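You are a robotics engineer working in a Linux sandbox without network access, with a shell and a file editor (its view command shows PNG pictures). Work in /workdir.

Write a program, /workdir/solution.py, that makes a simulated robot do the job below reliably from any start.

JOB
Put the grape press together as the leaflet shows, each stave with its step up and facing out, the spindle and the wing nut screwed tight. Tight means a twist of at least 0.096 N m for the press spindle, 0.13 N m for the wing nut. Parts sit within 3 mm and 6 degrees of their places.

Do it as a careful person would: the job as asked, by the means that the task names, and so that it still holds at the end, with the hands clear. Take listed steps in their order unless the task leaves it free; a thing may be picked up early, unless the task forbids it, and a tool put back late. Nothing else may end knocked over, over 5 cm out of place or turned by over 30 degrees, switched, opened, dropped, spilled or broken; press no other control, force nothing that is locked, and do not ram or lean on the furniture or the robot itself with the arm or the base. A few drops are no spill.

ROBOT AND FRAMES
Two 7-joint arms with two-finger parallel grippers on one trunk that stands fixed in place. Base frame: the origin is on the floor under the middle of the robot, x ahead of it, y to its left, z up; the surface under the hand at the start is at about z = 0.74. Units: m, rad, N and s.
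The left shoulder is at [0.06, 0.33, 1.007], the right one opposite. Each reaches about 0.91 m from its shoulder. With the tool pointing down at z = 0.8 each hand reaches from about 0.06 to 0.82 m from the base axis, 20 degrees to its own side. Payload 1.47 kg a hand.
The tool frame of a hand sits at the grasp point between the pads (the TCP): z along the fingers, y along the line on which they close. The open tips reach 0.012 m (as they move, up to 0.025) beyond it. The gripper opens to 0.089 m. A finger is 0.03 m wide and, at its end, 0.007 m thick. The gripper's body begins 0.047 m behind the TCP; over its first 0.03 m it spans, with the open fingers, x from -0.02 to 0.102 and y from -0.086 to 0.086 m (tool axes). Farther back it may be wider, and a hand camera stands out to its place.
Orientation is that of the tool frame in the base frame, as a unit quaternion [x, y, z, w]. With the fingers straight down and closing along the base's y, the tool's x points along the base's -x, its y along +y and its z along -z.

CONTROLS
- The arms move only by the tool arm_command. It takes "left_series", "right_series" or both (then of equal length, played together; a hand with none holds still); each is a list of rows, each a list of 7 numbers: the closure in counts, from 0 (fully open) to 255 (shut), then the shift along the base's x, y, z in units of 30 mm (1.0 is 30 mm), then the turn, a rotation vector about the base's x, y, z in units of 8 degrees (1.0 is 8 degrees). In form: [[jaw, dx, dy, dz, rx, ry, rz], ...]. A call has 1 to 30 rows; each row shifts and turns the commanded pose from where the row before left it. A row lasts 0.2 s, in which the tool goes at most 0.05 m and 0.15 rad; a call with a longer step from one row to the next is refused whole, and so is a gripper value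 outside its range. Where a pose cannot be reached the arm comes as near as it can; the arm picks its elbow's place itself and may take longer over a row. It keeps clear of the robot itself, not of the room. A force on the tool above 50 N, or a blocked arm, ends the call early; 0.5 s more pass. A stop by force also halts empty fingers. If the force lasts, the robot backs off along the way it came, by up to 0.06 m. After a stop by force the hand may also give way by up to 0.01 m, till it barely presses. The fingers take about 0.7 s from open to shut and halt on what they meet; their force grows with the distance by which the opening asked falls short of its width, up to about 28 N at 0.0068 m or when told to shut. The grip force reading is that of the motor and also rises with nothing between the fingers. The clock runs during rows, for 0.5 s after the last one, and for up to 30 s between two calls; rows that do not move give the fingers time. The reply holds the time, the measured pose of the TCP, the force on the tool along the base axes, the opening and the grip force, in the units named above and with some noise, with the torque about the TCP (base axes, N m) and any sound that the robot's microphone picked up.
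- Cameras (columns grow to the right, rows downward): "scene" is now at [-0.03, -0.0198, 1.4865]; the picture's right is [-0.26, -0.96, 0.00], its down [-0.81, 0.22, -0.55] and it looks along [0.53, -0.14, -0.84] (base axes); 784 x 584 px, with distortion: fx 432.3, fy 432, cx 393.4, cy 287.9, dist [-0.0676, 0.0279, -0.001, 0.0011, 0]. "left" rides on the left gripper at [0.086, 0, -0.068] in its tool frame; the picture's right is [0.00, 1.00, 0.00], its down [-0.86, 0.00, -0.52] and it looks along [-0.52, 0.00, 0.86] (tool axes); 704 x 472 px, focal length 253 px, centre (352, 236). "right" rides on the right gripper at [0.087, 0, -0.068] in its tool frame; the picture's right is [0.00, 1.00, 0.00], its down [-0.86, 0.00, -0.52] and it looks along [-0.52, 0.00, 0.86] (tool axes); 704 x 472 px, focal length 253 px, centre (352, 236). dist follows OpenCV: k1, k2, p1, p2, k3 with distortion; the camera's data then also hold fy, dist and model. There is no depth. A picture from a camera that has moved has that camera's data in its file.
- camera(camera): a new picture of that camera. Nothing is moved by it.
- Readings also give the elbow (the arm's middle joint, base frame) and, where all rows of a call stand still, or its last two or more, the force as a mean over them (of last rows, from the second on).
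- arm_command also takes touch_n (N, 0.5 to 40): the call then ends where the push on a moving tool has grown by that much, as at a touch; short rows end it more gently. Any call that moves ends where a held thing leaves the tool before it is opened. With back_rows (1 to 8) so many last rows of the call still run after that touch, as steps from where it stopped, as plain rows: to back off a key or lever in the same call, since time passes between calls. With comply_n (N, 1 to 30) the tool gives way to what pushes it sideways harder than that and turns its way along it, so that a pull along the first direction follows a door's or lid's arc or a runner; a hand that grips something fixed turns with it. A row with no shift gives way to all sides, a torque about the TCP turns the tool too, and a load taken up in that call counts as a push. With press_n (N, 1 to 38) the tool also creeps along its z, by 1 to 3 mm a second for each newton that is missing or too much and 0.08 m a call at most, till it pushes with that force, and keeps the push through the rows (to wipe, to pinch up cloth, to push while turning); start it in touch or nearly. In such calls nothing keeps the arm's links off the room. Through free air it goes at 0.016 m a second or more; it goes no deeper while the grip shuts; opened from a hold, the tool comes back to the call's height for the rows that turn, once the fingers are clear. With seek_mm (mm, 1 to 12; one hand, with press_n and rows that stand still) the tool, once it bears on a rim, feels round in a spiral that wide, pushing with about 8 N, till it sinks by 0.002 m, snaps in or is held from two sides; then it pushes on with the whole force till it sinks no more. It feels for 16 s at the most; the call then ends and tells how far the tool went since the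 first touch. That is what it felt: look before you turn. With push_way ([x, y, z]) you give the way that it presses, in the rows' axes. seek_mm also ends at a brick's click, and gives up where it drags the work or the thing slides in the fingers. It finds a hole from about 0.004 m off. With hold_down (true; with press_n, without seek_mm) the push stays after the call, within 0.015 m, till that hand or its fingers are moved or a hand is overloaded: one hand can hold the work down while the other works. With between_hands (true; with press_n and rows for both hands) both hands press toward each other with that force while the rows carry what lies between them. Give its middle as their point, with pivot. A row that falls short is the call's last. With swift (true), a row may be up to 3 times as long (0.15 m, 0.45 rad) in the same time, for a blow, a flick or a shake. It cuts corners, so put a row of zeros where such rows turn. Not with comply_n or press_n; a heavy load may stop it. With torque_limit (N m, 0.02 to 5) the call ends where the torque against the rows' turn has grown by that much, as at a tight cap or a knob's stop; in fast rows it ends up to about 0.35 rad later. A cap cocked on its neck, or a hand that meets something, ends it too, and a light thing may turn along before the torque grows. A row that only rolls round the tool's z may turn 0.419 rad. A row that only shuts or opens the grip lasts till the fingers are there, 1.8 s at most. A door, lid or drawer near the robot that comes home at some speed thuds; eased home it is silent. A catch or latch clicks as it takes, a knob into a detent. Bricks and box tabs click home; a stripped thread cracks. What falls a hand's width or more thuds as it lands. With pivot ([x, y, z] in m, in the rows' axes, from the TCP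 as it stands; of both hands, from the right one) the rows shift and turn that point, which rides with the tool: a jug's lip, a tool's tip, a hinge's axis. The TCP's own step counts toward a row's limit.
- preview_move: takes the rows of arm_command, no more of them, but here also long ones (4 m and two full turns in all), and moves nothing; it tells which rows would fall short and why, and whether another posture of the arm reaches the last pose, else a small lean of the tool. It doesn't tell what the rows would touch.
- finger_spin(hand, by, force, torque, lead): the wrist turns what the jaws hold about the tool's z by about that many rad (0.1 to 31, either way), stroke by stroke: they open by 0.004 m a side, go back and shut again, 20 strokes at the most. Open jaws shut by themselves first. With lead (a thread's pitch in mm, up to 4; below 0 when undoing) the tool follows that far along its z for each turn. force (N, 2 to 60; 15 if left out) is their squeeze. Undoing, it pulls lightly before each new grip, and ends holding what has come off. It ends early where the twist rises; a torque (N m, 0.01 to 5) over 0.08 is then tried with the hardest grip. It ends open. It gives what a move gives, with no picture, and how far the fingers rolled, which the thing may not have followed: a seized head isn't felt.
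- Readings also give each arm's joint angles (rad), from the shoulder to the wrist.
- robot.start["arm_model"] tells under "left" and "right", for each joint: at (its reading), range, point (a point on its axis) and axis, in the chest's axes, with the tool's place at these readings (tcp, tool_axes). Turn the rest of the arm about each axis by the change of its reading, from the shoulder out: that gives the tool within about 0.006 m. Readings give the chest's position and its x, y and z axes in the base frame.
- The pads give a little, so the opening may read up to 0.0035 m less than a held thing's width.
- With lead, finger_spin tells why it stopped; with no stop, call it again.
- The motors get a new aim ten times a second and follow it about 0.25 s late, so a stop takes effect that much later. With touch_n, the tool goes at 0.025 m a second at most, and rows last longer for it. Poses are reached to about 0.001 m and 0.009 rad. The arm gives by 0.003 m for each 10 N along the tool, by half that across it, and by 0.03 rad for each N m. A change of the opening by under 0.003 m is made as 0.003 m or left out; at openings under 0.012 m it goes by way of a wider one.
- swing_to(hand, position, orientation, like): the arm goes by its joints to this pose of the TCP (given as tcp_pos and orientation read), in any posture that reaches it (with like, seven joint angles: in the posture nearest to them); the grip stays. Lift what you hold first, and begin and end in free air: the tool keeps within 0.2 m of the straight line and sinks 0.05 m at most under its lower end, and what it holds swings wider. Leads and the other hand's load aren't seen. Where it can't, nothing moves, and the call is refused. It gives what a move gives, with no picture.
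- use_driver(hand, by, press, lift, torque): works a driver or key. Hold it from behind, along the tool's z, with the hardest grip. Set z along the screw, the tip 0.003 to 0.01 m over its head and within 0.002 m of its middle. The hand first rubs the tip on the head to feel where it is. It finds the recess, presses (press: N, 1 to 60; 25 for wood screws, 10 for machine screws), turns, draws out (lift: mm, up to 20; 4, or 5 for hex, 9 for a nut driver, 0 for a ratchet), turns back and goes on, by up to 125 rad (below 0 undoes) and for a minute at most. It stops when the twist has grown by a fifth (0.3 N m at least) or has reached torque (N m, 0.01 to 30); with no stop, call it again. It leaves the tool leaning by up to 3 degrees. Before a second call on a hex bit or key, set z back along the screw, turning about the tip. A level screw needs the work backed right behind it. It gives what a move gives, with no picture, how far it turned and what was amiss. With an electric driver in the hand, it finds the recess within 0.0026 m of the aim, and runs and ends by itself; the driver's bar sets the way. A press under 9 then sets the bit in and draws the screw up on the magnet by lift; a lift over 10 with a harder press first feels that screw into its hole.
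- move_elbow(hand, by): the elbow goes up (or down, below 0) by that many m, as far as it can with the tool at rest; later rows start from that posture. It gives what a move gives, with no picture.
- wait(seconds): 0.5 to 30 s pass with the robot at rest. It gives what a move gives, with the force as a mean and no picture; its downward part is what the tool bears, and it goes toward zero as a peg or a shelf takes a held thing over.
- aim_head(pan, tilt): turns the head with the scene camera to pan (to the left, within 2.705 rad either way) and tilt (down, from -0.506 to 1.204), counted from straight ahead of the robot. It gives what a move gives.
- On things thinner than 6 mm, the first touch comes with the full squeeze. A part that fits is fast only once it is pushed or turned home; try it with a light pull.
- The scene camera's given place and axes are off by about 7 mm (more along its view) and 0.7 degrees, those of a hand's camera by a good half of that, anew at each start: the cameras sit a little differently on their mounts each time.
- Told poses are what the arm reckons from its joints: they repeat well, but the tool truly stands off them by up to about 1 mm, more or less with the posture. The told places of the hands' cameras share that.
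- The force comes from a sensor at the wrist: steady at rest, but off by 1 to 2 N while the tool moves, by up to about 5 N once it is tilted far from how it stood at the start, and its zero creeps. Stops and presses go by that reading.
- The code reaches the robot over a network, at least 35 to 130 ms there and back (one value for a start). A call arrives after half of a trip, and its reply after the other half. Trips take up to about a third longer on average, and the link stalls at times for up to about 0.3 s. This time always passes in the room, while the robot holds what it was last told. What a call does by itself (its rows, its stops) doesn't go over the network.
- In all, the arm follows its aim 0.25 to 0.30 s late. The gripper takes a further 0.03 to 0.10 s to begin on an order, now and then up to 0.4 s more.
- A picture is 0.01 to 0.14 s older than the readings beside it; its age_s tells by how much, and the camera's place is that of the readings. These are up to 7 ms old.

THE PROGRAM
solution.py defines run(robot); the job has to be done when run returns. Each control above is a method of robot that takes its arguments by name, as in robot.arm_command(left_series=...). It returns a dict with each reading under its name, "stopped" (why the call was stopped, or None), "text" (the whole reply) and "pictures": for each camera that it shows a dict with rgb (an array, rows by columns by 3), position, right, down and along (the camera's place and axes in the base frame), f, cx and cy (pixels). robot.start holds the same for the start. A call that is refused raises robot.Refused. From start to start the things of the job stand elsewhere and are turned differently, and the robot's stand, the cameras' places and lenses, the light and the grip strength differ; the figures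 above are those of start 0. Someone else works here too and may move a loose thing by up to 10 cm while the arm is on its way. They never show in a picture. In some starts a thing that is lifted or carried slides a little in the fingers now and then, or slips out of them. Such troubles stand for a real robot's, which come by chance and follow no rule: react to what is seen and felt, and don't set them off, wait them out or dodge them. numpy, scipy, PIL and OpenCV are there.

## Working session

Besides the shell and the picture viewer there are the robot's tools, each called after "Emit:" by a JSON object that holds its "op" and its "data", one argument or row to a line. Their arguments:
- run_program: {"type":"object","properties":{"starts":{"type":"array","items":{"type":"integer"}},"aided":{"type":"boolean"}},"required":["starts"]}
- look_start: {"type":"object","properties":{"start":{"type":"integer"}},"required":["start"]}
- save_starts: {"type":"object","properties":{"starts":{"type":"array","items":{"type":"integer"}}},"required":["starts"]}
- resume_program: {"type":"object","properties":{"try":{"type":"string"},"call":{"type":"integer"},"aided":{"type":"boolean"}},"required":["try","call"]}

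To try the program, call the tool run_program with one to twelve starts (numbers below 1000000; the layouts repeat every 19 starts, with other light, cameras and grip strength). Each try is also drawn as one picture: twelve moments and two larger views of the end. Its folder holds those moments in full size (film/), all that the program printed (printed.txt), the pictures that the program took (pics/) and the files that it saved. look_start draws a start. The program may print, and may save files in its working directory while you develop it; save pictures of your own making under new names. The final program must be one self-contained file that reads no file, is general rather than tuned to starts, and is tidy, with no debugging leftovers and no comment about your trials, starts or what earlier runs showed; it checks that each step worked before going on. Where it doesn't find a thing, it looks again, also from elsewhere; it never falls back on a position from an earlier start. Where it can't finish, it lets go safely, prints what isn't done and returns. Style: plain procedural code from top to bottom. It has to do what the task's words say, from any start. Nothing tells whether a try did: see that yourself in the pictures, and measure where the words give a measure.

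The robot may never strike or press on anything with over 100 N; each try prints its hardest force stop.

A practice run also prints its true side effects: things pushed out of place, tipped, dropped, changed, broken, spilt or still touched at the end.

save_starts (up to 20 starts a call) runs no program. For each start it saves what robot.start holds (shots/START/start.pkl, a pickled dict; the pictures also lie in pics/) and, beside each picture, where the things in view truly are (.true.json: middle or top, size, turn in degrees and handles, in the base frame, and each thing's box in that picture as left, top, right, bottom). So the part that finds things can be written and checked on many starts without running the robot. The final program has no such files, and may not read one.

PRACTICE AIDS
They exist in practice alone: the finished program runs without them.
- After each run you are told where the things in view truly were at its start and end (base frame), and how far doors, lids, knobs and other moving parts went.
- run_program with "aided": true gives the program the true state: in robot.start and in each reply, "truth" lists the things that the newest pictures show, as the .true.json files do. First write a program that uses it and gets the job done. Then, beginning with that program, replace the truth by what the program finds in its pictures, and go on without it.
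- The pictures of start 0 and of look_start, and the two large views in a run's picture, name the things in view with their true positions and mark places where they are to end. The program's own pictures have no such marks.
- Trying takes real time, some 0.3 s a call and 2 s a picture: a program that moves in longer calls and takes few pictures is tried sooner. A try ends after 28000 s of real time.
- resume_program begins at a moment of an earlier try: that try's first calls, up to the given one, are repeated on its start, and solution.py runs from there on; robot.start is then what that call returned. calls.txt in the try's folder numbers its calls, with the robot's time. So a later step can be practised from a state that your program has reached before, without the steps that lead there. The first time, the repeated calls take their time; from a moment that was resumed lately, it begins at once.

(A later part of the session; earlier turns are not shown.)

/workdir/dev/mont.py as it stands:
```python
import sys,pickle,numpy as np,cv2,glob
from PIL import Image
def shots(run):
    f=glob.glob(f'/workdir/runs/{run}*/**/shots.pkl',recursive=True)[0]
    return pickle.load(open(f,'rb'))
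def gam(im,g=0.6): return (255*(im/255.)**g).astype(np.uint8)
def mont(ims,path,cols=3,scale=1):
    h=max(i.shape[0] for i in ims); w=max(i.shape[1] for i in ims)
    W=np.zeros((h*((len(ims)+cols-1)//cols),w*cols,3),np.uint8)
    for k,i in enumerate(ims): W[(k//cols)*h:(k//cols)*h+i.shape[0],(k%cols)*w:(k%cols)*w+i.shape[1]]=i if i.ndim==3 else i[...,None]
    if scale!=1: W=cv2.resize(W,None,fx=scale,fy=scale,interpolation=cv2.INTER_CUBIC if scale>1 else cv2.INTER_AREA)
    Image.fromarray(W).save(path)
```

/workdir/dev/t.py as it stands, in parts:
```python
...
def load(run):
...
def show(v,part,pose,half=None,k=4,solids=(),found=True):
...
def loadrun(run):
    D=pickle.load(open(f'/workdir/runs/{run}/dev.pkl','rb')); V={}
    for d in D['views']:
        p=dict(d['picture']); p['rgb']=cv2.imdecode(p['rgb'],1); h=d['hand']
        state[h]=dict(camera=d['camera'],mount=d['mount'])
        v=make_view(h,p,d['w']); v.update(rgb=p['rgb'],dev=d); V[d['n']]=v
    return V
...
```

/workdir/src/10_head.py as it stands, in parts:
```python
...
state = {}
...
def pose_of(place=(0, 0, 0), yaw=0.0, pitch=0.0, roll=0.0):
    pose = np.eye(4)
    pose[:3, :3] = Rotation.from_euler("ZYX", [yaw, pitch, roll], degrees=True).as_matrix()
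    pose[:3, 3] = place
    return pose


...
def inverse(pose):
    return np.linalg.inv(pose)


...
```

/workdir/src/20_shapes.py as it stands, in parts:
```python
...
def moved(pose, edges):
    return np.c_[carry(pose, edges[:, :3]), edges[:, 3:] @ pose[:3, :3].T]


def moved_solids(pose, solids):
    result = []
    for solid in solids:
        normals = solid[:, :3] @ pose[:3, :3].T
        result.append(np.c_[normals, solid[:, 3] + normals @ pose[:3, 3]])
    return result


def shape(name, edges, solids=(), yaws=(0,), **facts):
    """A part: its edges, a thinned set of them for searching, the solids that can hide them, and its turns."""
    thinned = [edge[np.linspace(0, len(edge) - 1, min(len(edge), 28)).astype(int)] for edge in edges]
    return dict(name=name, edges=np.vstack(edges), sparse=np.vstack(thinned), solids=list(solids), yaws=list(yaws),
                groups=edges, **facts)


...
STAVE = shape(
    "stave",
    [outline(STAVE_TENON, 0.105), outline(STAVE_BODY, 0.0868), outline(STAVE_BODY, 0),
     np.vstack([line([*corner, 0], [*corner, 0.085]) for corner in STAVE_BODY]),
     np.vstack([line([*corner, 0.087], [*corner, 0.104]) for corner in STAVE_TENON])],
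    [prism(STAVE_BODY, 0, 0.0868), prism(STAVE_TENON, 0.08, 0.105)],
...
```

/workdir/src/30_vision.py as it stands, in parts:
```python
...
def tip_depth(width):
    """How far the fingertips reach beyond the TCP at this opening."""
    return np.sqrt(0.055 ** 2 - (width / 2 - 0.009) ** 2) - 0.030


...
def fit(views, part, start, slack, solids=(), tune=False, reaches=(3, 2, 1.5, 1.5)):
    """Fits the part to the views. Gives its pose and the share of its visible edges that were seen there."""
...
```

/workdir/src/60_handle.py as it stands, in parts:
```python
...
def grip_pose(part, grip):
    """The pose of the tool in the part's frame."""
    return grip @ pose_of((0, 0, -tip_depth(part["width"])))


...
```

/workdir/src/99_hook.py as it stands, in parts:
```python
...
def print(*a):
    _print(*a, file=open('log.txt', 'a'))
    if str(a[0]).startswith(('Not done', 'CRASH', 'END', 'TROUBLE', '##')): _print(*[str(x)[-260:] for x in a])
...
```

View /workdir/runs/020_start66/film.png

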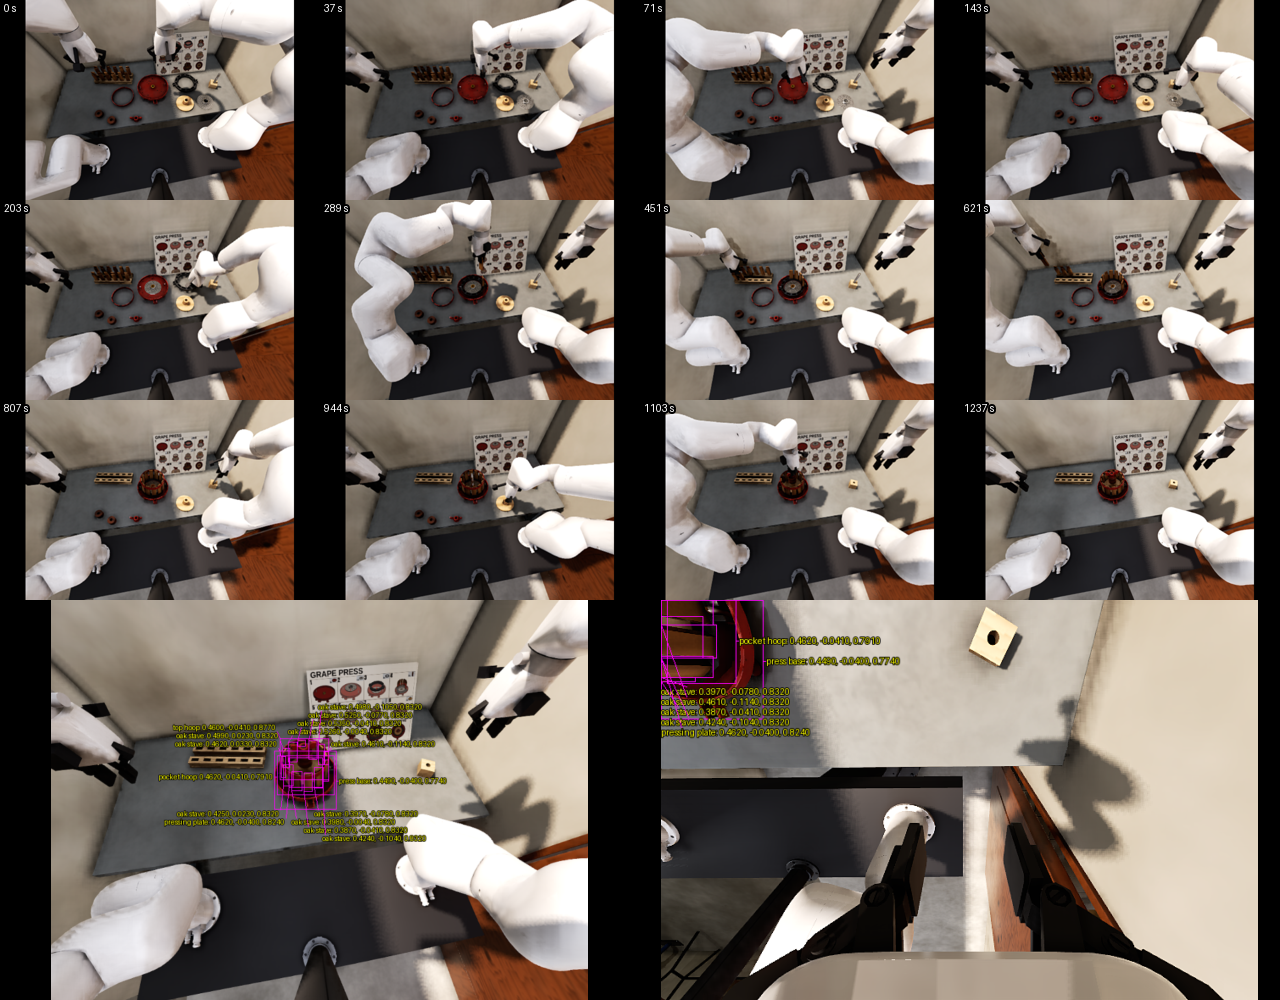

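```bash
cd /workdir && L=runs/020_start66/log.txt; sed -n '/STEP 01/,/c90/p' $L | cut -c1-170; sed -n '/STEP 19/,$p' $L | grep -v -E "set_jaws|travel|grasp" | cut -c1-150 | awk 'NR<26 || NR>44'; grep -c "" $L; grep SET $L | cut -c1-60 | tr '\n' ';'
```

```text
STEP 01 the drain disc  call 73 cpu 37
 c74 127 r travel/swing [301.7 -402.1 940.1|58.9 t0.1] F[0.1, -0.1, -0.2] T[0.02, 0.03, 0.0] w88.8 
 c75 129 r sight/travel [301.4 -401.6 843.3|58.9 t0.3] F[-0.1, -0.2, -0.2] T[0.04, -0.01, 0.01] w88.8 
 c76 131 r sight/set_jaws [301.4 -401.6 843.3|58.9 t0.3] F[-0.1, -0.2, -0.1] T[0.03, -0.01, 0.01] w60.9 
   FIT v77 sight/refit drain disc [301.9 -402.6 739.0|-0.2 t0.0] q0.82 moved [0.1 0.0 -0.1|0.9 t0.0]
 c78 132 r fetch/grasp [301.0 -401.9 808.6|60.0 t0.3] F[0.0, -0.3, -0.2] T[0.05, 0.0, 0.0] w60.9 
 c79 135 r fetch/grasp [302.4 -402.1 778.0|60.0 t0.3] F[0.1, -0.1, -0.1] T[0.03, 0.02, 0.01] w60.9 
 c80 137 r fetch/grasp [302.2 -402.2 768.6|60.0 t0.3] F[0.2, -0.1, -0.1] T[0.02, 0.04, 0.01] w60.9 
 c81 138 r grasp/set_jaws [302.2 -402.2 768.6|60.0 t0.3] F[0.0, -0.1, -0.3] T[0.02, 0.01, 0.0] w0.0 
TROUBLE c81 the drain disc isn't between the fingers
 c82 140 r let_go/set_jaws [302.2 -402.2 768.6|60.0 t0.3] F[0.1, 0.0, -0.2] T[0.01, 0.02, 0.0] w9.9 
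 c83 141 r let_go/rise [301.9 -402.2 793.3|60.0 t0.3] F[-0.1, 0.0, -0.2] T[0.02, -0.01, 0.0] w9.9 
STEP 01 the drain disc  call 83 cpu 37
 c84 143 r sight/travel [301.8 -403.2 939.6|59.9 t0.3] F[-0.1, -0.1, -0.2] T[0.03, -0.01, 0.0] w9.9 
 c85 144 r travel/swing [301.8 -403.1 939.5|60.0 t0.3] F[-0.1, -0.2, -0.2] T[0.04, -0.03, 0.0] w9.9 
 c86 147 r sight/travel [302.2 -403.2 843.6|60.0 t0.3] F[-0.1, 0.0, 0.1] T[0.02, -0.01, 0.0] w9.9 
 c87 148 r sight/set_jaws [302.2 -403.1 843.6|60.0 t0.3] F[-0.1, -0.1, 0.0] T[0.02, -0.01, 0.0] w60.3 
   FIT v88 sight/refit drain disc [294.2 -396.9 739.1|-0.2 t0.0] q0.12 moved [-1.7 -0.2 -0.0|0.0 t0.0]
   FIT v88 scan/refit drain disc [309.4 -476.6 739.2|-0.0 t0.0] q0.74 moved [-0.4 0.1 -0.0|-0.0 t0.0]
 c89 150 r sight/travel [301.4 -402.9 940.5|59.9 t0.3] F[0.1, -0.3, 0.1] T[0.05, 0.01, 0.0] w60.3 
 c90 151 r travel/swing [309.9 -477.2 939.8|29.7 t0.3] F[0.0, -0.1, -0.2] T[0.03, 0.01, 0.01] w60.3 
STEP 19 the second block  call 539 cpu 53
   FIT v544 sight/refit block [319.2 345.7 740.9|0.0 t0.0] q0.89 moved [-0.1 0.0 0.1|-0.0 t0.0]
   FIT v553 bring/see_load block [460.1 -43.5 957.9|13.6 t0.4] q0.86 moved [-0.0 -0.0 -0.3|-0.0 t0.4]
  HELD block [ 1.  -0.7 -0.2] tilt 0.4
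   FIT v553 see_press/refit press [460.2 -42.7 740.9|-1.1 t0.0] q0.76 moved [-0.1 -0.1 0.0|0.3 t0.0]
 c554 1050 l put_on/set_in [451.2 -33.7 968.2|-46.3 t32.2] F[-0.1, 0.3, -0.6] T[-0.05, -0.03, -0.02] w50.7 
 c555 1055 l put_on/set_in [452.0 -33.8 953.4|-46.1 t32.0] F[2.5, 0.3, -0.2] T[-0.02, -0.09, 0.0] w50.7 
 c556 1061 l put_on/set_in [451.8 -33.8 915.2|-46.1 t32.1] F[1.2, 0.2, 0.9] T[-0.04, -0.08, -0.02] w50.4 ['stopped in row 29 (left hand): TOUCH']
  SET block left calls 3 off [ 0.8 -0.5  0.4] learnt [-0.6 -0.4  0. ]
 c558 1064 l let_go/rise [452.0 -33.8 940.2|-46.1 t32.1] F[0.3, 0.2, -0.1] T[-0.03, 0.02, -0.04] w60.3 
 c559 1066 l put_on/confirm [451.9 -33.6 990.3|-46.1 t32.1] F[-0.2, 0.4, -0.2] T[-0.08, -0.04, -0.02] w60.3 
   FIT v560 see_press/refit press [460.5 -42.6 741.1|-1.3 t0.0] q0.77 moved [0.3 0.1 0.2|-0.1 t0.0]
   FIT v560 confirm/refit block [460.7 -43.6 881.6|15.7 t0.0] q0.72 moved [0.2 -0.0 0.3|1.9 t0.0]
STEP 20 the wing nut  call 560 cpu 55
   FIT v564 sight/refit wing nut [248.3 97.2 741.0|80.8 t0.0] q0.86 moved [0.6 -0.3 0.1|-0.2 t0.0]
   FIT v573 bring/see_load wing nut [459.8 -44.5 956.3|-46.6 t0.8] q0.82 moved [-1.6 0.6 1.8|-0.3 t0.8]
  HELD wing nut [-0.1 -0.8  1.2] tilt 0.8
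   FIT v573 see_press/refit press [459.8 -42.8 740.3|-1.3 t0.0] q0.69 moved [0.3 -0.1 -0.6|-0.1 t0.0]
 c574 1094 l screw_on_nut/set_in [459.9 -41.8 968.9|111.3 t0.9] F[-0.1, 0.0, -1.6] T[-0.01, -0.04, -0.01] w27.6 
 c575 1098 l screw_on_nut/set_in [460.2 -40.9 954.8|111.3 t0.7] F[1.1, 2.0, -2.3] T[0.01, -0.08, -0.01] w27.6 ['stopped in row 17 (left hand): TOUCH']
 c576 1099 l screw_on_nut/set_in [460.2 -41.1 954.5|111.3 t1.0] F[1.7, 2.8, -1.4] T[0.03, -0.07, -0.01] w27.6 
  SET wing nut left calls 3 off [1.  0.5 0.7] learnt [-0.6 -0.4  0. ]
 c577 1103 l stroke/turn [461.8 -43.0 953.5|-68.7 t0.4] F[4.7, -2.3, -3.1] T[-0.01, -0.22, 0.0] w27.6 
 c578 1104 l screw_down/rise [461.7 -43.1 953.5|-68.7 t0.3] F[3.3, -0.1, -3.4] T[0.0, -0.06, -0.03] w27.6 ['stopped in row 5 (left hand): TOUCH']
 c579 1106 l screw_on_nut/screw_down [461.7 -43.0 953.5|-68.7 t0.3] F[3.9, -1.1, 0.2] T[0.04, -0.15, -0.03] w27.6 
 c619 1205 l stroke/turn [461.6 -42.4 939.4|-68.5 t0.4] F[3.9, -0.9, -0.1] T[-0.03, -0.26, 0.0] w27.6 
 c621 1210 l screw_on_nut/screw_down [459.7 -41.8 938.7|111.3 t0.6] F[0.0, 0.1, -0.3] T[-0.02, -0.02, -0.03] w88.8 
 c623 1216 l stroke/turn [461.9 -42.6 938.0|-68.5 t0.5] F[3.9, -0.9, 0.1] T[-0.04, -0.22, 0.0] w27.6 
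 c625 1220 l screw_on_nut/screw_down [460.1 -41.8 937.9|111.5 t1.0] F[-0.4, 0.1, -0.3] T[-0.02, -0.08, -0.02] w88.8 
 c627 1224 l stroke/turn [461.4 -41.1 937.8|83.2 t0.9] F[1.7, 0.8, 0.1] T[0.01, -0.03, -0.16] w27.6 ['stopped in row 4 (left hand): the torque grew by
 c628 1225 l stroke/turn [461.4 -41.0 937.9|79.7 t0.8] F[0.2, 0.0, 0.0] T[0.0, -0.04, 0.18] w27.6 
 c629 1226 l stroke/turn [461.5 -40.9 937.9|75.7 t0.8] F[-0.1, 0.0, -0.2] T[-0.03, -0.05, 0.25] w27.6 
 c630 1227 l stroke/turn [461.6 -40.9 937.9|72.0 t0.8] F[0.3, 0.1, 0.0] T[-0.03, 0.0, 0.27] w27.6 
 c631 1228 l stroke/turn [461.7 -40.9 937.9|68.0 t0.8] F[0.1, 0.0, -0.2] T[-0.02, -0.02, 0.31] w27.6 
 c633 1231 l let_go/rise [461.1 -40.8 963.1|67.6 t0.8] F[-0.2, 0.3, -0.4] T[-0.05, -0.04, -0.02] w37.2 
END calls 636 cpu 56
712
  SET drain disc right calls 3 off [-0.2 -0.5  0.9] learnt [;  SET pocket hoop right calls 3 off [-0.6  1.  -0.4] learnt ;  SET stave left calls 3 off [ 0.3  0.1 -0.4] learnt [0. 0. ;  SET stave left calls 21 off [ 1.5 -0.8 -0.6] learnt [-0. -;  SET stave left calls 3 off [ 0.4  0.5 -0.8] learnt [ 0.6 -;  SET stave left calls 15 off [-0.1  1.  -0.6] learnt [ 0.6 ;  SET stave left calls 3 off [ 0.3  0.3 -0.7] learnt [0.6 0.;  SET stave left calls 9 off [-1.  -0.6 -1.1] learnt [0.6 0.;  SET stave left calls 3 off [-0.2 -0.3 -1. ] learnt [0. 0. ;  SET stave left calls 3 off [ 0.5 -0.1 -1. ] learnt [0. 0. ;  SET stave left calls 3 off [ 0.3 -0.2 -1.4] learnt [0. 0. ;  SET stave left calls 3 off [ 0.2  0.  -0.8] learnt [0. 0. ;  SET stave left calls 3 off [-0.1 -0.8 -1.1] learnt [0. 0. ;  SET stave left calls 9 off [-1.1 -0.7 -1.5] learnt [0. 0. ;  SET top hoop left calls 3 off [-0.6 -0.  -0.5] learnt [-0.;  SET spindle right calls 3 off [-0.1 -0.1  0.8] learnt [0. ;  SET pressing plate right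 calls 3 off [ 0.3 -0.1 -2.3] lear;  SET block left calls 3 off [ 1.5 -0.7  0.8] learnt [-0.6 -;  SET block left calls 3 off [ 0.8 -0.5  0.4] learnt [-0.6 -;  SET wing nut left calls 3 off [1.  0.5 0.7] learnt [-0.6 -;
```

```bash
cd /workdir && L=runs/020_start66/log.txt; sed -n '/c579/,/c600/p' $L | grep -v set_jaws | cut -c1-130; echo; L=runs/020_start57/log.txt; grep -E "SET|TROUBLE" $L | cut -c1-75 | sed -n '10,24p'; sed -n '/STEP 15/,/c575/p' $L | grep -v -E "set_jaws" | cut -c1-170 | tail -32
```

```text
 c579 1106 l screw_on_nut/screw_down [461.7 -43.0 953.5|-68.7 t0.3] F[3.9, -1.1, 0.2] T[0.04, -0.15, -0.03] w27.6 
 c581 1110 l screw_on_nut/screw_down [460.5 -41.7 950.8|111.3 t0.9] F[0.2, 0.2, -0.1] T[-0.04, 0.01, -0.01] w88.8 
 c583 1115 l stroke/turn [461.7 -42.5 949.5|-68.2 t0.5] F[4.6, -1.4, -0.1] T[-0.1, -0.27, 0.0] w27.6 
 c585 1120 l screw_on_nut/screw_down [459.9 -42.1 949.5|111.6 t0.9] F[0.3, 0.0, -0.1] T[-0.02, 0.02, 0.0] w88.8 
 c587 1125 l stroke/turn [461.4 -42.0 948.8|-68.4 t0.5] F[4.7, -1.9, -0.2] T[-0.05, -0.23, 0.01] w27.6 
 c589 1130 l screw_on_nut/screw_down [460.2 -41.6 948.8|111.4 t0.7] F[0.1, 0.2, 0.0] T[-0.04, -0.01, -0.01] w88.8 
 c591 1135 l stroke/turn [461.8 -42.6 948.0|-68.4 t0.3] F[4.5, -0.8, 0.0] T[-0.05, -0.2, 0.01] w27.6 
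 c593 1140 l screw_on_nut/screw_down [460.4 -42.2 946.7|111.6 t0.7] F[0.0, 0.4, -0.2] T[-0.07, -0.02, -0.01] w88.8 
 c595 1145 l stroke/turn [461.4 -41.8 946.0|-68.2 t0.3] F[5.1, -1.6, -0.1] T[-0.08, -0.2, 0.01] w27.6 
 c597 1150 l screw_on_nut/screw_down [459.8 -42.1 946.3|111.4 t0.6] F[-0.1, 0.0, -0.2] T[-0.01, -0.04, -0.01] w88.8 
 c599 1155 l stroke/turn [461.4 -42.0 945.4|-68.7 t0.3] F[4.5, -1.1, 0.4] T[-0.04, -0.24, 0.01] w27.6 

  SET stave right calls 51 off [ 2.1  0.3 -1.3] learnt [-1.9 -1.1  0. ]
  SET stave right calls 3 off [ 0.1  0.1 -1.1] learnt [-0.4 -1.1 -0. ]
  SET stave left calls 3 off [-0.  -0.9 13. ] learnt [0. 0. 0.]
  SET stave left calls 3 off [-0.2 -0.5 -0.3] learnt [0. 0. 0.]
TROUBLE c509 the stave doesn't go in
  SET stave left calls 56 off [ 0.8 -2.9 22.5] learnt [0. 0. 0.]
  SET stave left calls 3 off [-0.4 -0.5  0.1] learnt [0. 0. 0.]
  SET stave left calls 3 off [-0.  -0.  -0.5] learnt [0. 0. 0.]
  SET top hoop right calls 3 off [-0.4 -0.2 -0.6] learnt [-0.4 -1.1 -0. ]
TROUBLE c567 the spindle slipped out of the fingers
  SET spindle right calls 3 off [ 0.8 -0.6  0.6] learnt [-0.4 -1.1 -0. ]
  SET pressing plate right calls 3 off [ 0.   0.  -1.7] learnt [-0.4 -1.1 -
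  SET block left calls 3 off [18.6 -0.2 27.5] learnt [0. 0. 0.]
  SET block left calls 6 off [ 7.4 -1.4 11.1] learnt [0. 0. 0.]
  SET wing nut right calls 3 off [-0.7  0.2 -0.6] learnt [-0.4 -1.1 -0. ]
 c544 974 r fetch/grasp [319.7 8.5 813.5|-42.6 t0.1] F[0.5, -0.7, 0.5] T[0.1, 0.08, 0.0] w25.0 
 c545 977 r fetch/grasp [319.4 8.2 783.1|-42.6 t0.1] F[0.6, -0.3, 0.6] T[0.05, 0.09, 0.01] w25.0 
 c546 979 r fetch/grasp [319.6 8.3 773.2|-42.6 t0.0] F[0.6, -0.4, 0.7] T[0.06, 0.1, 0.01] w25.0 
 c548 982 r grasp/rise [319.7 8.9 793.3|-42.6 t0.3] F[0.7, -0.4, -1.8] T[-0.07, 0.23, 0.0] w3.9 
 c549 984 r bring/travel [320.3 7.7 953.0|-42.6 t0.2] F[0.5, -0.2, -1.9] T[-0.1, 0.2, 0.01] w4.3 
 c550 985 r travel/swing [432.9 -190.3 949.0|-90.3 t0.4] F[0.3, -0.2, -1.8] T[0.02, 0.23, 0.01] w4.3 
   FIT v552 bring/see_load top hoop [514.7 -188.0 907.7|-45.3 t0.5] q0.74 moved [-0.5 -0.1 0.6|0.0 t0.6]
  HELD top hoop [-1.2 -2.6  8.4] tilt 0.6
   FIT v552 see_press/refit press [511.9 -189.7 740.3|-0.3 t0.0] q0.80 moved [-0.1 -0.1 -0.1|-0.0 t0.0]
 c553 989 r put_on/set_in [430.4 -190.4 935.1|-90.3 t0.3] F[0.7, -0.2, -1.8] T[0.02, 0.29, 0.01] w4.3 
 c554 993 r put_on/set_in [430.7 -190.5 920.1|-90.3 t0.6] F[0.4, -0.3, -0.9] T[0.07, 0.14, 0.02] w3.9 
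 c555 994 r put_on/set_in [430.8 -190.4 917.6|-90.3 t0.6] F[0.8, -0.3, -0.7] T[0.04, 0.14, 0.02] w3.9 
  SET top hoop right calls 3 off [-0.4 -0.2 -0.6] learnt [-0.4 -1.1 -0. ]
 c557 998 r let_go/rise [430.5 -190.5 942.6|-90.3 t0.6] F[0.5, -0.1, 0.4] T[0.01, 0.08, 0.0] w14.0 
 c558 999 r put_on/confirm [431.0 -190.8 992.6|-90.3 t0.6] F[0.8, -0.3, 0.5] T[0.03, 0.11, 0.01] w14.0 
   FIT v559 see_press/refit press [512.0 -189.5 740.5|-0.3 t0.0] q0.75 moved [0.1 0.2 0.1|-0.0 t0.0]
   FIT v559 confirm/refit top hoop [510.0 -190.2 866.6|-44.5 t0.0] q0.42 moved [0.5 -0.4 -0.1|0.8 t0.0]
STEP 16 the spindle  call 559 cpu 35
 c560 1005 r travel/swing [540.0 -614.0 967.2|94.6 t0.2] F[0.5, -0.2, 0.5] T[0.01, 0.07, 0.0] w14.0 
   FIT v562 sight/refit spindle's stand [540.2 -614.0 740.2|19.8 t0.0] q0.95 moved [0.2 0.0 -0.2|0.0 t0.0]
 c563 1008 r fetch/grasp [540.5 -614.5 932.7|94.6 t0.2] F[0.4, 0.0, 0.6] T[0.02, 0.06, 0.0] w35.9 
 c564 1010 r fetch/grasp [540.5 -614.0 902.2|94.6 t0.2] F[0.3, -0.3, 0.6] T[0.04, 0.05, 0.0] w35.9 
 c565 1012 r fetch/grasp [541.2 -613.5 892.2|94.6 t0.2] F[0.5, -0.4, 0.4] T[0.06, 0.07, 0.01] w35.9 
 c567 1015 r grasp/rise [540.9 -614.2 929.3|94.6 t0.3] F[0.6, -0.6, 0.9] T[0.08, 0.09, 0.0] w0.0 ['stopped in row 5 (right hand): the held thing left the tool; the comman
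TROUBLE c567 the spindle slipped out of the fingers
 c569 1018 r let_go/rise [540.7 -614.2 954.1|94.6 t0.2] F[0.6, -0.3, 0.6] T[0.04, 0.09, 0.0] w10.1 
STEP 16 the spindle  call 569 cpu 35
 c570 1019 r travel/swing [540.4 -614.2 966.6|94.6 t0.2] F[0.4, -0.1, 0.7] T[0.02, 0.06, 0.0] w10.1 
   FIT v572 sight/refit spindle's stand [540.0 -613.9 740.3|20.3 t0.0] q0.96 moved [-0.2 0.1 -0.1|0.5 t0.0]
 c573 1022 r fetch/grasp [539.9 -614.1 932.1|95.2 t0.2] F[0.4, -0.1, 0.7] T[0.0, 0.07, -0.01] w35.9 
 c574 1025 r fetch/grasp [539.7 -613.9 902.0|95.2 t0.2] F[0.6, 0.0, 0.7] T[0.0, 0.09, 0.01] w35.9 
 c575 1026 r fetch/grasp [540.2 -614.0 892.8|95.2 t0.2] F[0.4, -0.1, 0.7] T[0.01, 0.06, 0.0] w35.9 
```

```bash
cd /workdir && L=runs/020_start21/log.txt; grep -E "FIT.*(calibrate|press)" $L | cut -c1-140 | sed -n '10,11p;18,24p'; sed -n '/STEP 02/,/c112/p' $L | grep -v -E "set_jaws|travel" | cut -c1-150 | head -24
```

```text
   FIT v30 get_ready/calibrate press base [611.7 -140.3 739.0|0.1 t0.0] q0.90 moved [-0.0 0.0 0.0|0.0 t0.0]
   FIT v34 get_ready/calibrate press base [614.6 -140.7 745.3|0.0 t0.3] q0.97 moved [-0.0 0.5 0.3|-0.0 t0.3]
   FIT v57 get_ready/calibrate press base [606.6 -139.3 745.7|0.7 t0.1] q0.89 moved [-1.1 -0.0 0.7|0.6 t0.1]
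   FIT v57 get_ready/calibrate press base [611.3 -137.5 739.6|0.0 t0.0] q0.85 moved [-0.0 0.0 0.0|-0.1 t0.0]
   FIT v67 scan/refit pressing plate [449.9 -349.7 739.1|-0.0 t0.0] q0.94 moved [0.1 -0.1 0.1|-0.0 t0.0]
   FIT v67 scan/refit pressing plate [444.5 -534.5 738.9|0.0 t0.0] q0.71 moved [-0.4 0.1 -0.1|0.0 t0.0]
   FIT v83 see_press/refit press [611.8 -140.3 739.0|-0.4 t0.0] q0.76 moved [0.5 0.2 -0.0|-0.5 t0.0]
   FIT v90 see_press/refit press [611.9 -140.2 738.9|-0.6 t0.0] q0.80 moved [0.1 0.1 -0.1|-0.2 t0.0]
   FIT v104 see_press/refit press [611.6 -140.3 738.9|1.9 t0.0] q0.84 moved [-0.3 -0.2 -0.1|2.5 t0.0]
STEP 02 the pocket hoop  call 90 cpu 24
   FIT v95 sight/refit pocket hoop [635.2 -397.8 738.8|2.3 t0.0] q0.86 moved [-0.2 -0.3 -0.3|0.2 t0.0]
 c96 160 r fetch/grasp [572.2 -437.2 810.0|122.2 t0.1] F[0.1, -0.2, -0.2] T[0.03, 0.01, 0.0] w40.3 
 c97 162 r fetch/grasp [572.3 -437.3 779.8|122.2 t0.1] F[-0.1, -0.2, -0.2] T[0.02, -0.01, 0.0] w40.3 
 c98 164 r fetch/grasp [572.3 -437.3 770.0|122.2 t0.1] F[-0.1, -0.1, -0.4] T[0.01, -0.02, 0.0] w40.3 
 c100 167 r grasp/rise [571.7 -437.7 789.4|122.2 t0.2] F[-0.1, -0.1, -3.7] T[-0.11, 0.19, -0.01] w20.0 
   FIT v104 bring/see_load pocket hoop [612.2 -139.8 838.1|-0.7 t0.4] q0.79 moved [-0.1 0.1 0.3|-0.1 t0.4]
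  HELD pocket hoop [ 0.2  0.  -0.3] tilt 0.4
   FIT v104 see_press/refit press [611.6 -140.3 738.9|1.9 t0.0] q0.84 moved [-0.3 -0.2 -0.1|2.5 t0.0]
 c105 176 r put_on/set_in [548.1 -179.5 847.0|121.8 t0.7] F[-0.1, -0.1, -3.4] T[-0.12, 0.19, -0.01] w20.0 
 c106 179 r put_on/set_in [549.5 -180.0 837.9|121.6 t0.8] F[0.9, -0.4, -1.8] T[-0.07, 0.07, -0.08] w20.0 ['stopped in row 15 (right hand): TOUCH']
 c107 181 r set_in/rise [548.5 -179.6 843.3|121.8 t0.7] F[-0.1, -0.1, -3.5] T[-0.13, 0.18, 0.0] w20.0 
 c108 182 r put_on/set_in [547.6 -179.8 843.1|121.8 t0.7] F[-0.1, -0.1, -3.4] T[-0.13, 0.19, -0.01] w20.0 
 c109 184 r put_on/set_in [547.4 -180.3 837.2|121.8 t0.5] F[-0.1, -0.4, -2.3] T[0.03, 0.14, 0.0] w20.0 ['stopped in row 10 (right hand): TOUCH']
 c110 186 r set_in/rise [547.7 -180.3 842.7|121.8 t0.5] F[0.0, -0.1, -3.6] T[-0.12, 0.19, -0.01] w20.0 
 c111 187 r put_on/set_in [548.3 -181.0 842.6|121.8 t0.5] F[0.0, 0.0, -3.5] T[-0.13, 0.19, -0.01] w20.0 
 c112 189 r put_on/set_in [549.2 -181.1 838.3|121.7 t0.7] F[0.7, -0.4, -1.6] T[-0.09, 0.06, -0.06] w20.0 ['stopped in row 9 (right hand): TOUCH']
STEP 02 the pocket hoop  call 168 cpu 24
   FIT v173 sight/refit pocket hoop [636.2 -397.5 738.5|2.4 t0.0] q0.87 moved [0.0 0.2 -0.5|0.0 t0.0]
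 c174 299 r fetch/grasp [573.6 -437.6 809.9|122.3 t0.2] F[-0.3, -0.2, 0.1] T[0.0, -0.04, -0.01] w39.7 
 c175 301 r fetch/grasp [573.9 -437.8 779.9|122.3 t0.2] F[-0.4, -0.2, 0.1] T[0.02, -0.05, -0.01] w39.7 
 c176 303 r fetch/grasp [573.6 -437.8 769.8|122.3 t0.2] F[-0.2, -0.3, -0.1] T[0.03, -0.02, -0.01] w39.7 
 c178 306 r grasp/rise [573.4 -436.7 789.9|122.4 t0.1] F[0.0, -0.1, -3.1] T[-0.11, 0.19, -0.01] w20.0 
   FIT v182 bring/see_load pocket hoop [612.0 -140.5 839.2|2.0 t0.4] q0.76 moved [-0.7 -0.4 0.4|0.0 t0.3]
```

```bash
cd /workdir && L=runs/020_start57/log.txt; grep -E "SET stave|STEP|see_pockets" $L | cut -c1-100 | sed -n '4,60p' | grep -v STEP | sed 's/see_pockets.refit pocket hoop//' | paste - - | cut -c1-150; grep -B6 -A3 "off \[-0.  -0.9 13" $L | cut -c1-170; grep -B4 "SET block" $L | cut -c1-170
```

```text
   FIT v122  [511.5 -188.9 780.0|0.2 t0.0] q0.92 moved [-0.4 0.6 -0.3|0	  SET stave right calls 36 off [-1.2  0.6 -0.4] learnt [0. 0. 0.]
   FIT v175  [511.7 -188.7 780.0|0.1 t0.0] q0.96 moved [-0.1 -0.1 -0.4|	  SET stave right calls 9 off [-0.6 -0.6 -0.1] learnt [-1.2  0.7 -0. ]
   FIT v201  [511.6 -189.1 779.7|-0.0 t0.0] q0.96 moved [0.0 -0.2 -0.6|	  SET stave right calls 3 off [ 0.7  0.6 -0.5] learnt [-1.9  0.4  0. ]
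   FIT v221  [512.1 -189.2 779.7|-0.0 t0.0] q0.96 moved [-0.6 -0.1 -0.6	  SET stave right calls 3 off [ 0.3  0.5 12.6] learnt [-1.9  0.4  0. ]
   FIT v241  [512.9 -189.5 779.9|-0.2 t0.0] q0.93 moved [-0.2 -0.2 -0.4	  SET stave right calls 24 off [ 0.5 -1.6 -0.6] learnt [-1.9  0.4  0. ]
   FIT v282  [512.6 -189.5 779.9|-0.3 t0.0] q0.93 moved [0.1 0.1 -0.4|-	  SET stave right calls 3 off [ 0.2  0.1 -0.3] learnt [-1.9 -1.1  0. ]
   FIT v303  [511.6 -189.8 780.7|-0.4 t0.0] q0.78 moved [-0.0 0.9 0.8|-	  SET stave left calls 3 off [-0.6 -0.5  0.7] learnt [0. 0. 0.]
   FIT v324  [512.5 -189.5 780.4|-0.3 t0.0] q0.91 moved [0.2 -0.2 0.1|-	  SET stave right calls 51 off [ 2.1  0.3 -1.3] learnt [-1.9 -1.1  0. ]
   FIT v392  [512.7 -189.9 780.5|-0.2 t0.0] q0.88 moved [0.3 -0.4 0.2|-	  SET stave right calls 3 off [ 0.1  0.1 -1.1] learnt [-0.4 -1.1 -0. ]
   FIT v413  [511.2 -189.8 780.8|0.3 t0.0] q0.76 moved [-0.9 -0.6 1.0|0	  SET stave left calls 3 off [-0.  -0.9 13. ] learnt [0. 0. 0.]
   FIT v433  [511.2 -189.7 780.5|-0.0 t0.0] q0.77 moved [0.3 0.5 0.6|-0	  SET stave left calls 3 off [-0.2 -0.5 -0.3] learnt [0. 0. 0.]
   FIT v453  [512.0 -191.7 779.7|-2.2 t0.0] q0.54 moved [0.1 -0.7 -0.1|	  SET stave left calls 56 off [ 0.8 -2.9 22.5] learnt [0. 0. 0.]
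  SET stave left calls 3 off [-0.4 -0.5  0.1] learnt [0. 0. 0.]	   FIT v531  [511.2 -189.7 780.4|0.5 t0.0] q0.62 moved [0.2 0.0 0.5|-0.
  SET stave left calls 3 off [-0.  -0.  -0.5] learnt [0. 0. 0.]	
 c411 736 l travel/swing [437.0 -189.8 1009.0|-90.4 t0.0] F[-0.6, -0.4, -0.3] T[0.04, -0.09, 0.04] w12.1 
 c412 738 l stand_stave/travel [438.6 -189.2 920.2|-90.3 t0.0] F[-0.4, -0.3, -0.3] T[0.05, -0.06, 0.01] w12.1 
   FIT v413 see_pockets/refit pocket hoop [511.2 -189.8 780.8|0.3 t0.0] q0.76 moved [-0.9 -0.6 1.0|0.5 t0.0]
 c414 741 l stand_stave/set_in [437.9 -190.1 900.3|-89.8 t0.2] F[-0.4, -0.6, -0.3] T[0.04, -0.05, 0.02] w12.1 
 c415 745 l stand_stave/set_in [438.0 -190.0 884.9|-89.8 t0.2] F[-0.5, -0.5, -0.1] T[0.06, -0.08, 0.02] w12.1 
 c416 746 l stand_stave/set_in [438.1 -190.2 883.2|-89.8 t0.2] F[-0.4, -0.3, 0.4] T[0.03, -0.03, 0.02] w12.1 ['stopped in row 5 (left hand): TOUCH']
  SET stave left calls 3 off [-0.  -0.9 13. ] learnt [0. 0. 0.]
 c417 748 l let_go/set_jaws [438.1 -190.2 883.2|-89.8 t0.2] F[-0.4, -0.4, 0.0] T[0.04, -0.05, 0.02] w21.8 
 c418 749 l let_go/rise [437.0 -190.2 908.4|-89.8 t0.2] F[-0.5, -0.3, -0.1] T[0.03, -0.07, 0.01] w21.8 
 c419 751 l stave_from_rack/confirm [437.2 -190.4 957.9|-89.8 t0.2] F[-0.4, -0.3, 0.0] T[0.04, -0.06, 0.01] w21.8 
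   FIT v681 see_press/refit press [510.7 -190.0 740.9|-0.1 t0.0] q0.66 moved [-0.4 -0.4 1.0|0.6 t0.0]
 c682 1236 l put_on/set_in [499.1 -178.4 965.7|-44.7 t32.2] F[-0.6, -0.8, 0.4] T[0.17, 0.0, 0.08] w48.4 
 c683 1240 l put_on/set_in [499.9 -178.1 951.5|-44.6 t32.5] F[2.2, -1.9, 1.9] T[0.1, -0.13, 0.1] w48.4 
 c684 1244 l put_on/set_in [500.4 -178.4 916.9|-44.7 t32.2] F[1.5, -1.5, -0.6] T[0.13, -0.03, 0.07] w48.4 ['stopped in row 15 (left hand): TOUCH']
  SET block left calls 3 off [18.6 -0.2 27.5] learnt [0. 0. 0.]
--
 c704 1279 l set_in/rise [500.6 -180.6 962.4|-44.8 t31.5] F[-0.5, -0.7, 0.2] T[0.12, -0.02, 0.07] w51.9 
 c705 1280 l put_on/set_in [502.1 -178.8 963.8|-44.8 t31.5] F[-0.5, -0.6, 0.2] T[0.11, 0.0, 0.07] w51.9 
 c706 1283 l put_on/set_in [502.5 -179.5 952.4|-44.8 t31.5] F[-0.4, -1.0, 0.4] T[0.16, 0.0, 0.07] w51.9 
 c707 1288 l put_on/set_in [502.6 -179.9 926.8|-44.7 t31.5] F[0.2, -1.4, 0.2] T[0.15, 0.04, 0.06] w51.9 ['stopped in row 19 (left hand): TOUCH']
  SET block left calls 6 off [ 7.4 -1.4 11.1] learnt [0. 0. 0.]
```

```bash
cd /workdir && cat >> dev/t.py <<'EOF'
def at(run,n,D={}):
    """Restores the state of the step that view n belongs to."""
    if run not in D: D[run]=pickle.load(open(f'/workdir/runs/{run}/dev.pkl','rb'))['snaps']
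    k=max(k for k in D[run] if k[0]<n); state.update(pickle.loads(D[run][k]))
    known={p['name']:p for p in globals().values() if isinstance(p,dict) and 'sparse' in p}
    state['built']=[(known[p['name']],s) for p,s in state['built']]
    for th in state['loose']: th['part']=known.get(th['part']['name'],th['part']) if 'rack' not in th['part']['name'] else th['part']
    return k
EOF
cat > dev/t13.py <<'EOF'
exec(open('/workdir/dev/t.py').read())
ims=[]
for run in ('020_start66','020_start57'):
    V=loadrun(run)
    for n,v in V.items():
        if 'stand_stave' not in v['dev']['who']: continue
        at(run,n); h=v['hand']
        best=None
        for g in STAVE['grips']:
            g=grip_pose(STAVE,g); p=v['tool']@inverse(g)
            d=(p[:3,3]-state['press'][:3,3])[:2]
            if d@p[:2,0]>0: held=inverse(g)
        tip=pose_of((0,0,tip_depth(.0118)))
        P=shape('s',[moved(inverse(tip)@held,e) for e in STAVE['groups']],moved_solids(inverse(tip)@held,STAVE['solids']))
        T=v['tool']@tip
        res=[]
        for dz in np.arange(-.002,.02,.002):
            p,q=fit([v],P,T@pose_of((0,0,dz)),[.002,.0005,.003,.003,.03,.003]); res.append((q,dz,p))
        q,dz,p=max(res,key=lambda r:r[0]); e=inverse(T)@p
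        foot=(e@inverse(tip)@held)[:3,3]-(inverse(tip)@held)[:3,3]
        print(run,n,h,'q %.2f'%q,e[:3,3]*1e3,np.degrees(Rotation.from_matrix(e[:3,:3]).as_rotvec()),'foot',foot*1e3)
        if (run,n) in (('020_start57',122),('020_start57',221),('020_start57',324),('020_start57',453)): ims.append(cv2.resize(show(v,P,p,k=600,half=75),(600,600)))
cv2.imwrite('/tmp/a.png',np.vstack([np.hstack(ims[:2]),np.hstack(ims[2:])])[...,::-1])
EOF
python3 dev/t13.py
```

```text
020_start66 145 left q 0.87 [ 3.32 -0.98 -3.55] [ 0.02 -0.97  0.09] foot [ 2.22 -1.   -3.56]
020_start66 165 left q 0.84 [-1.79 -0.4   2.48] [ 0.11  0.28 -0.01] foot [-1.47 -0.53  2.48]
020_start66 203 left q 0.97 [ 0.23 -0.62  0.16] [0.16 0.2  0.17] foot [ 0.46 -0.8   0.16]
020_start66 223 left q 0.88 [-0.57 -0.54  0.7 ] [-0.14  0.16  0.13] foot [-0.39 -0.37  0.7 ]
020_start66 255 left q 0.77 [ 1.02 -0.71 -0.07] [ 0.18 -0.96  0.08] foot [-0.07 -0.92 -0.08]
020_start66 275 left q 0.62 [ 0.27 -0.54  0.56] [0.13 0.54 0.09] foot [ 0.88 -0.69  0.56]
020_start66 301 left q 0.84 [ 2.93 -0.93 -3.08] [ 0.07 -0.33  0.1 ] foot [ 2.56 -1.01 -3.08]
020_start66 321 left q 0.66 [-1.01 -0.39  1.05] [ 0.   -0.46  0.15] foot [-1.54 -0.39  1.05]
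020_start66 341 left q 0.73 [ 0.11 -0.58 -0.65] [ 0.15 -0.22  0.04] foot [-0.13 -0.75 -0.65]
020_start66 361 left q 0.69 [ 3.27 -0.7  -1.14] [-0.06  0.65  0.08] foot [ 4.   -0.63 -1.15]
020_start66 381 left q 0.78 [-0.5  -0.24  0.72] [-0.37 -0.12  0.09] foot [-0.63  0.17  0.72]
020_start66 401 left q 0.78 [-0.42 -0.35  0.56] [-0.25  0.3   0.06] foot [-0.08 -0.06  0.56]
020_start57 122 right q 0.86 [ 1.31  0.4  -1.68] [-0.13 -0.42  0.02] foot [ 0.84  0.54 -1.68]
020_start57 175 right q 0.83 [ 2.26  0.43 -1.91] [-0.2  -0.48  0.02] foot [ 1.71  0.66 -1.92]
020_start57 201 right q 0.93 [ 2.48  0.57 -4.08] [-0.13 -0.52  0.09] foot [ 1.89  0.73 -4.08]
020_start57 221 right q 0.92 [-0.56  0.64 13.63] [-0.39  0.33  0.16] foot [-0.19  1.09 13.63]
020_start57 241 right q 0.91 [ 1.94  0.32 -2.45] [-0.1  -0.05  0.1 ] foot [ 1.88  0.43 -2.45]
020_start57 282 right q 0.89 [ 2.08  0.42 -2.58] [-0.17 -0.11  0.11] foot [ 1.95  0.62 -2.58]
020_start57 303 left q 0.64 [ 1.76 -0.1  -0.53] [-0.25 -0.53  0.09] foot [ 1.16  0.18 -0.53]
020_start57 324 right q 0.88 [ 0.92  0.44 -2.4 ] [-0.05  0.31  0.06] foot [ 1.27  0.49 -2.4 ]
020_start57 392 right q 0.88 [-0.6   0.34 -1.3 ] [-0.08 -0.25  0.07] foot [-0.89  0.43 -1.3 ]
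020_start57 413 left q 0.64 [ 3.05 -0.04 14.73] [ 0.03 -0.47  0.14] foot [ 2.52 -0.08 14.73]
020_start57 433 left q 0.69 [ 1.86 -0.4   1.63] [ 0.31 -1.22  0.03] foot [ 0.47 -0.76  1.61]
020_start57 453 left q 0.75 [ 3.24 -0.16 -0.57] [-0.31 -0.88  0.08] foot [ 2.23  0.19 -0.58]
020_start57 531 left q 0.72 [ 0.25 -0.09  0.7 ] [-0.14  1.27  0.01] foot [1.69 0.06 0.69]
```

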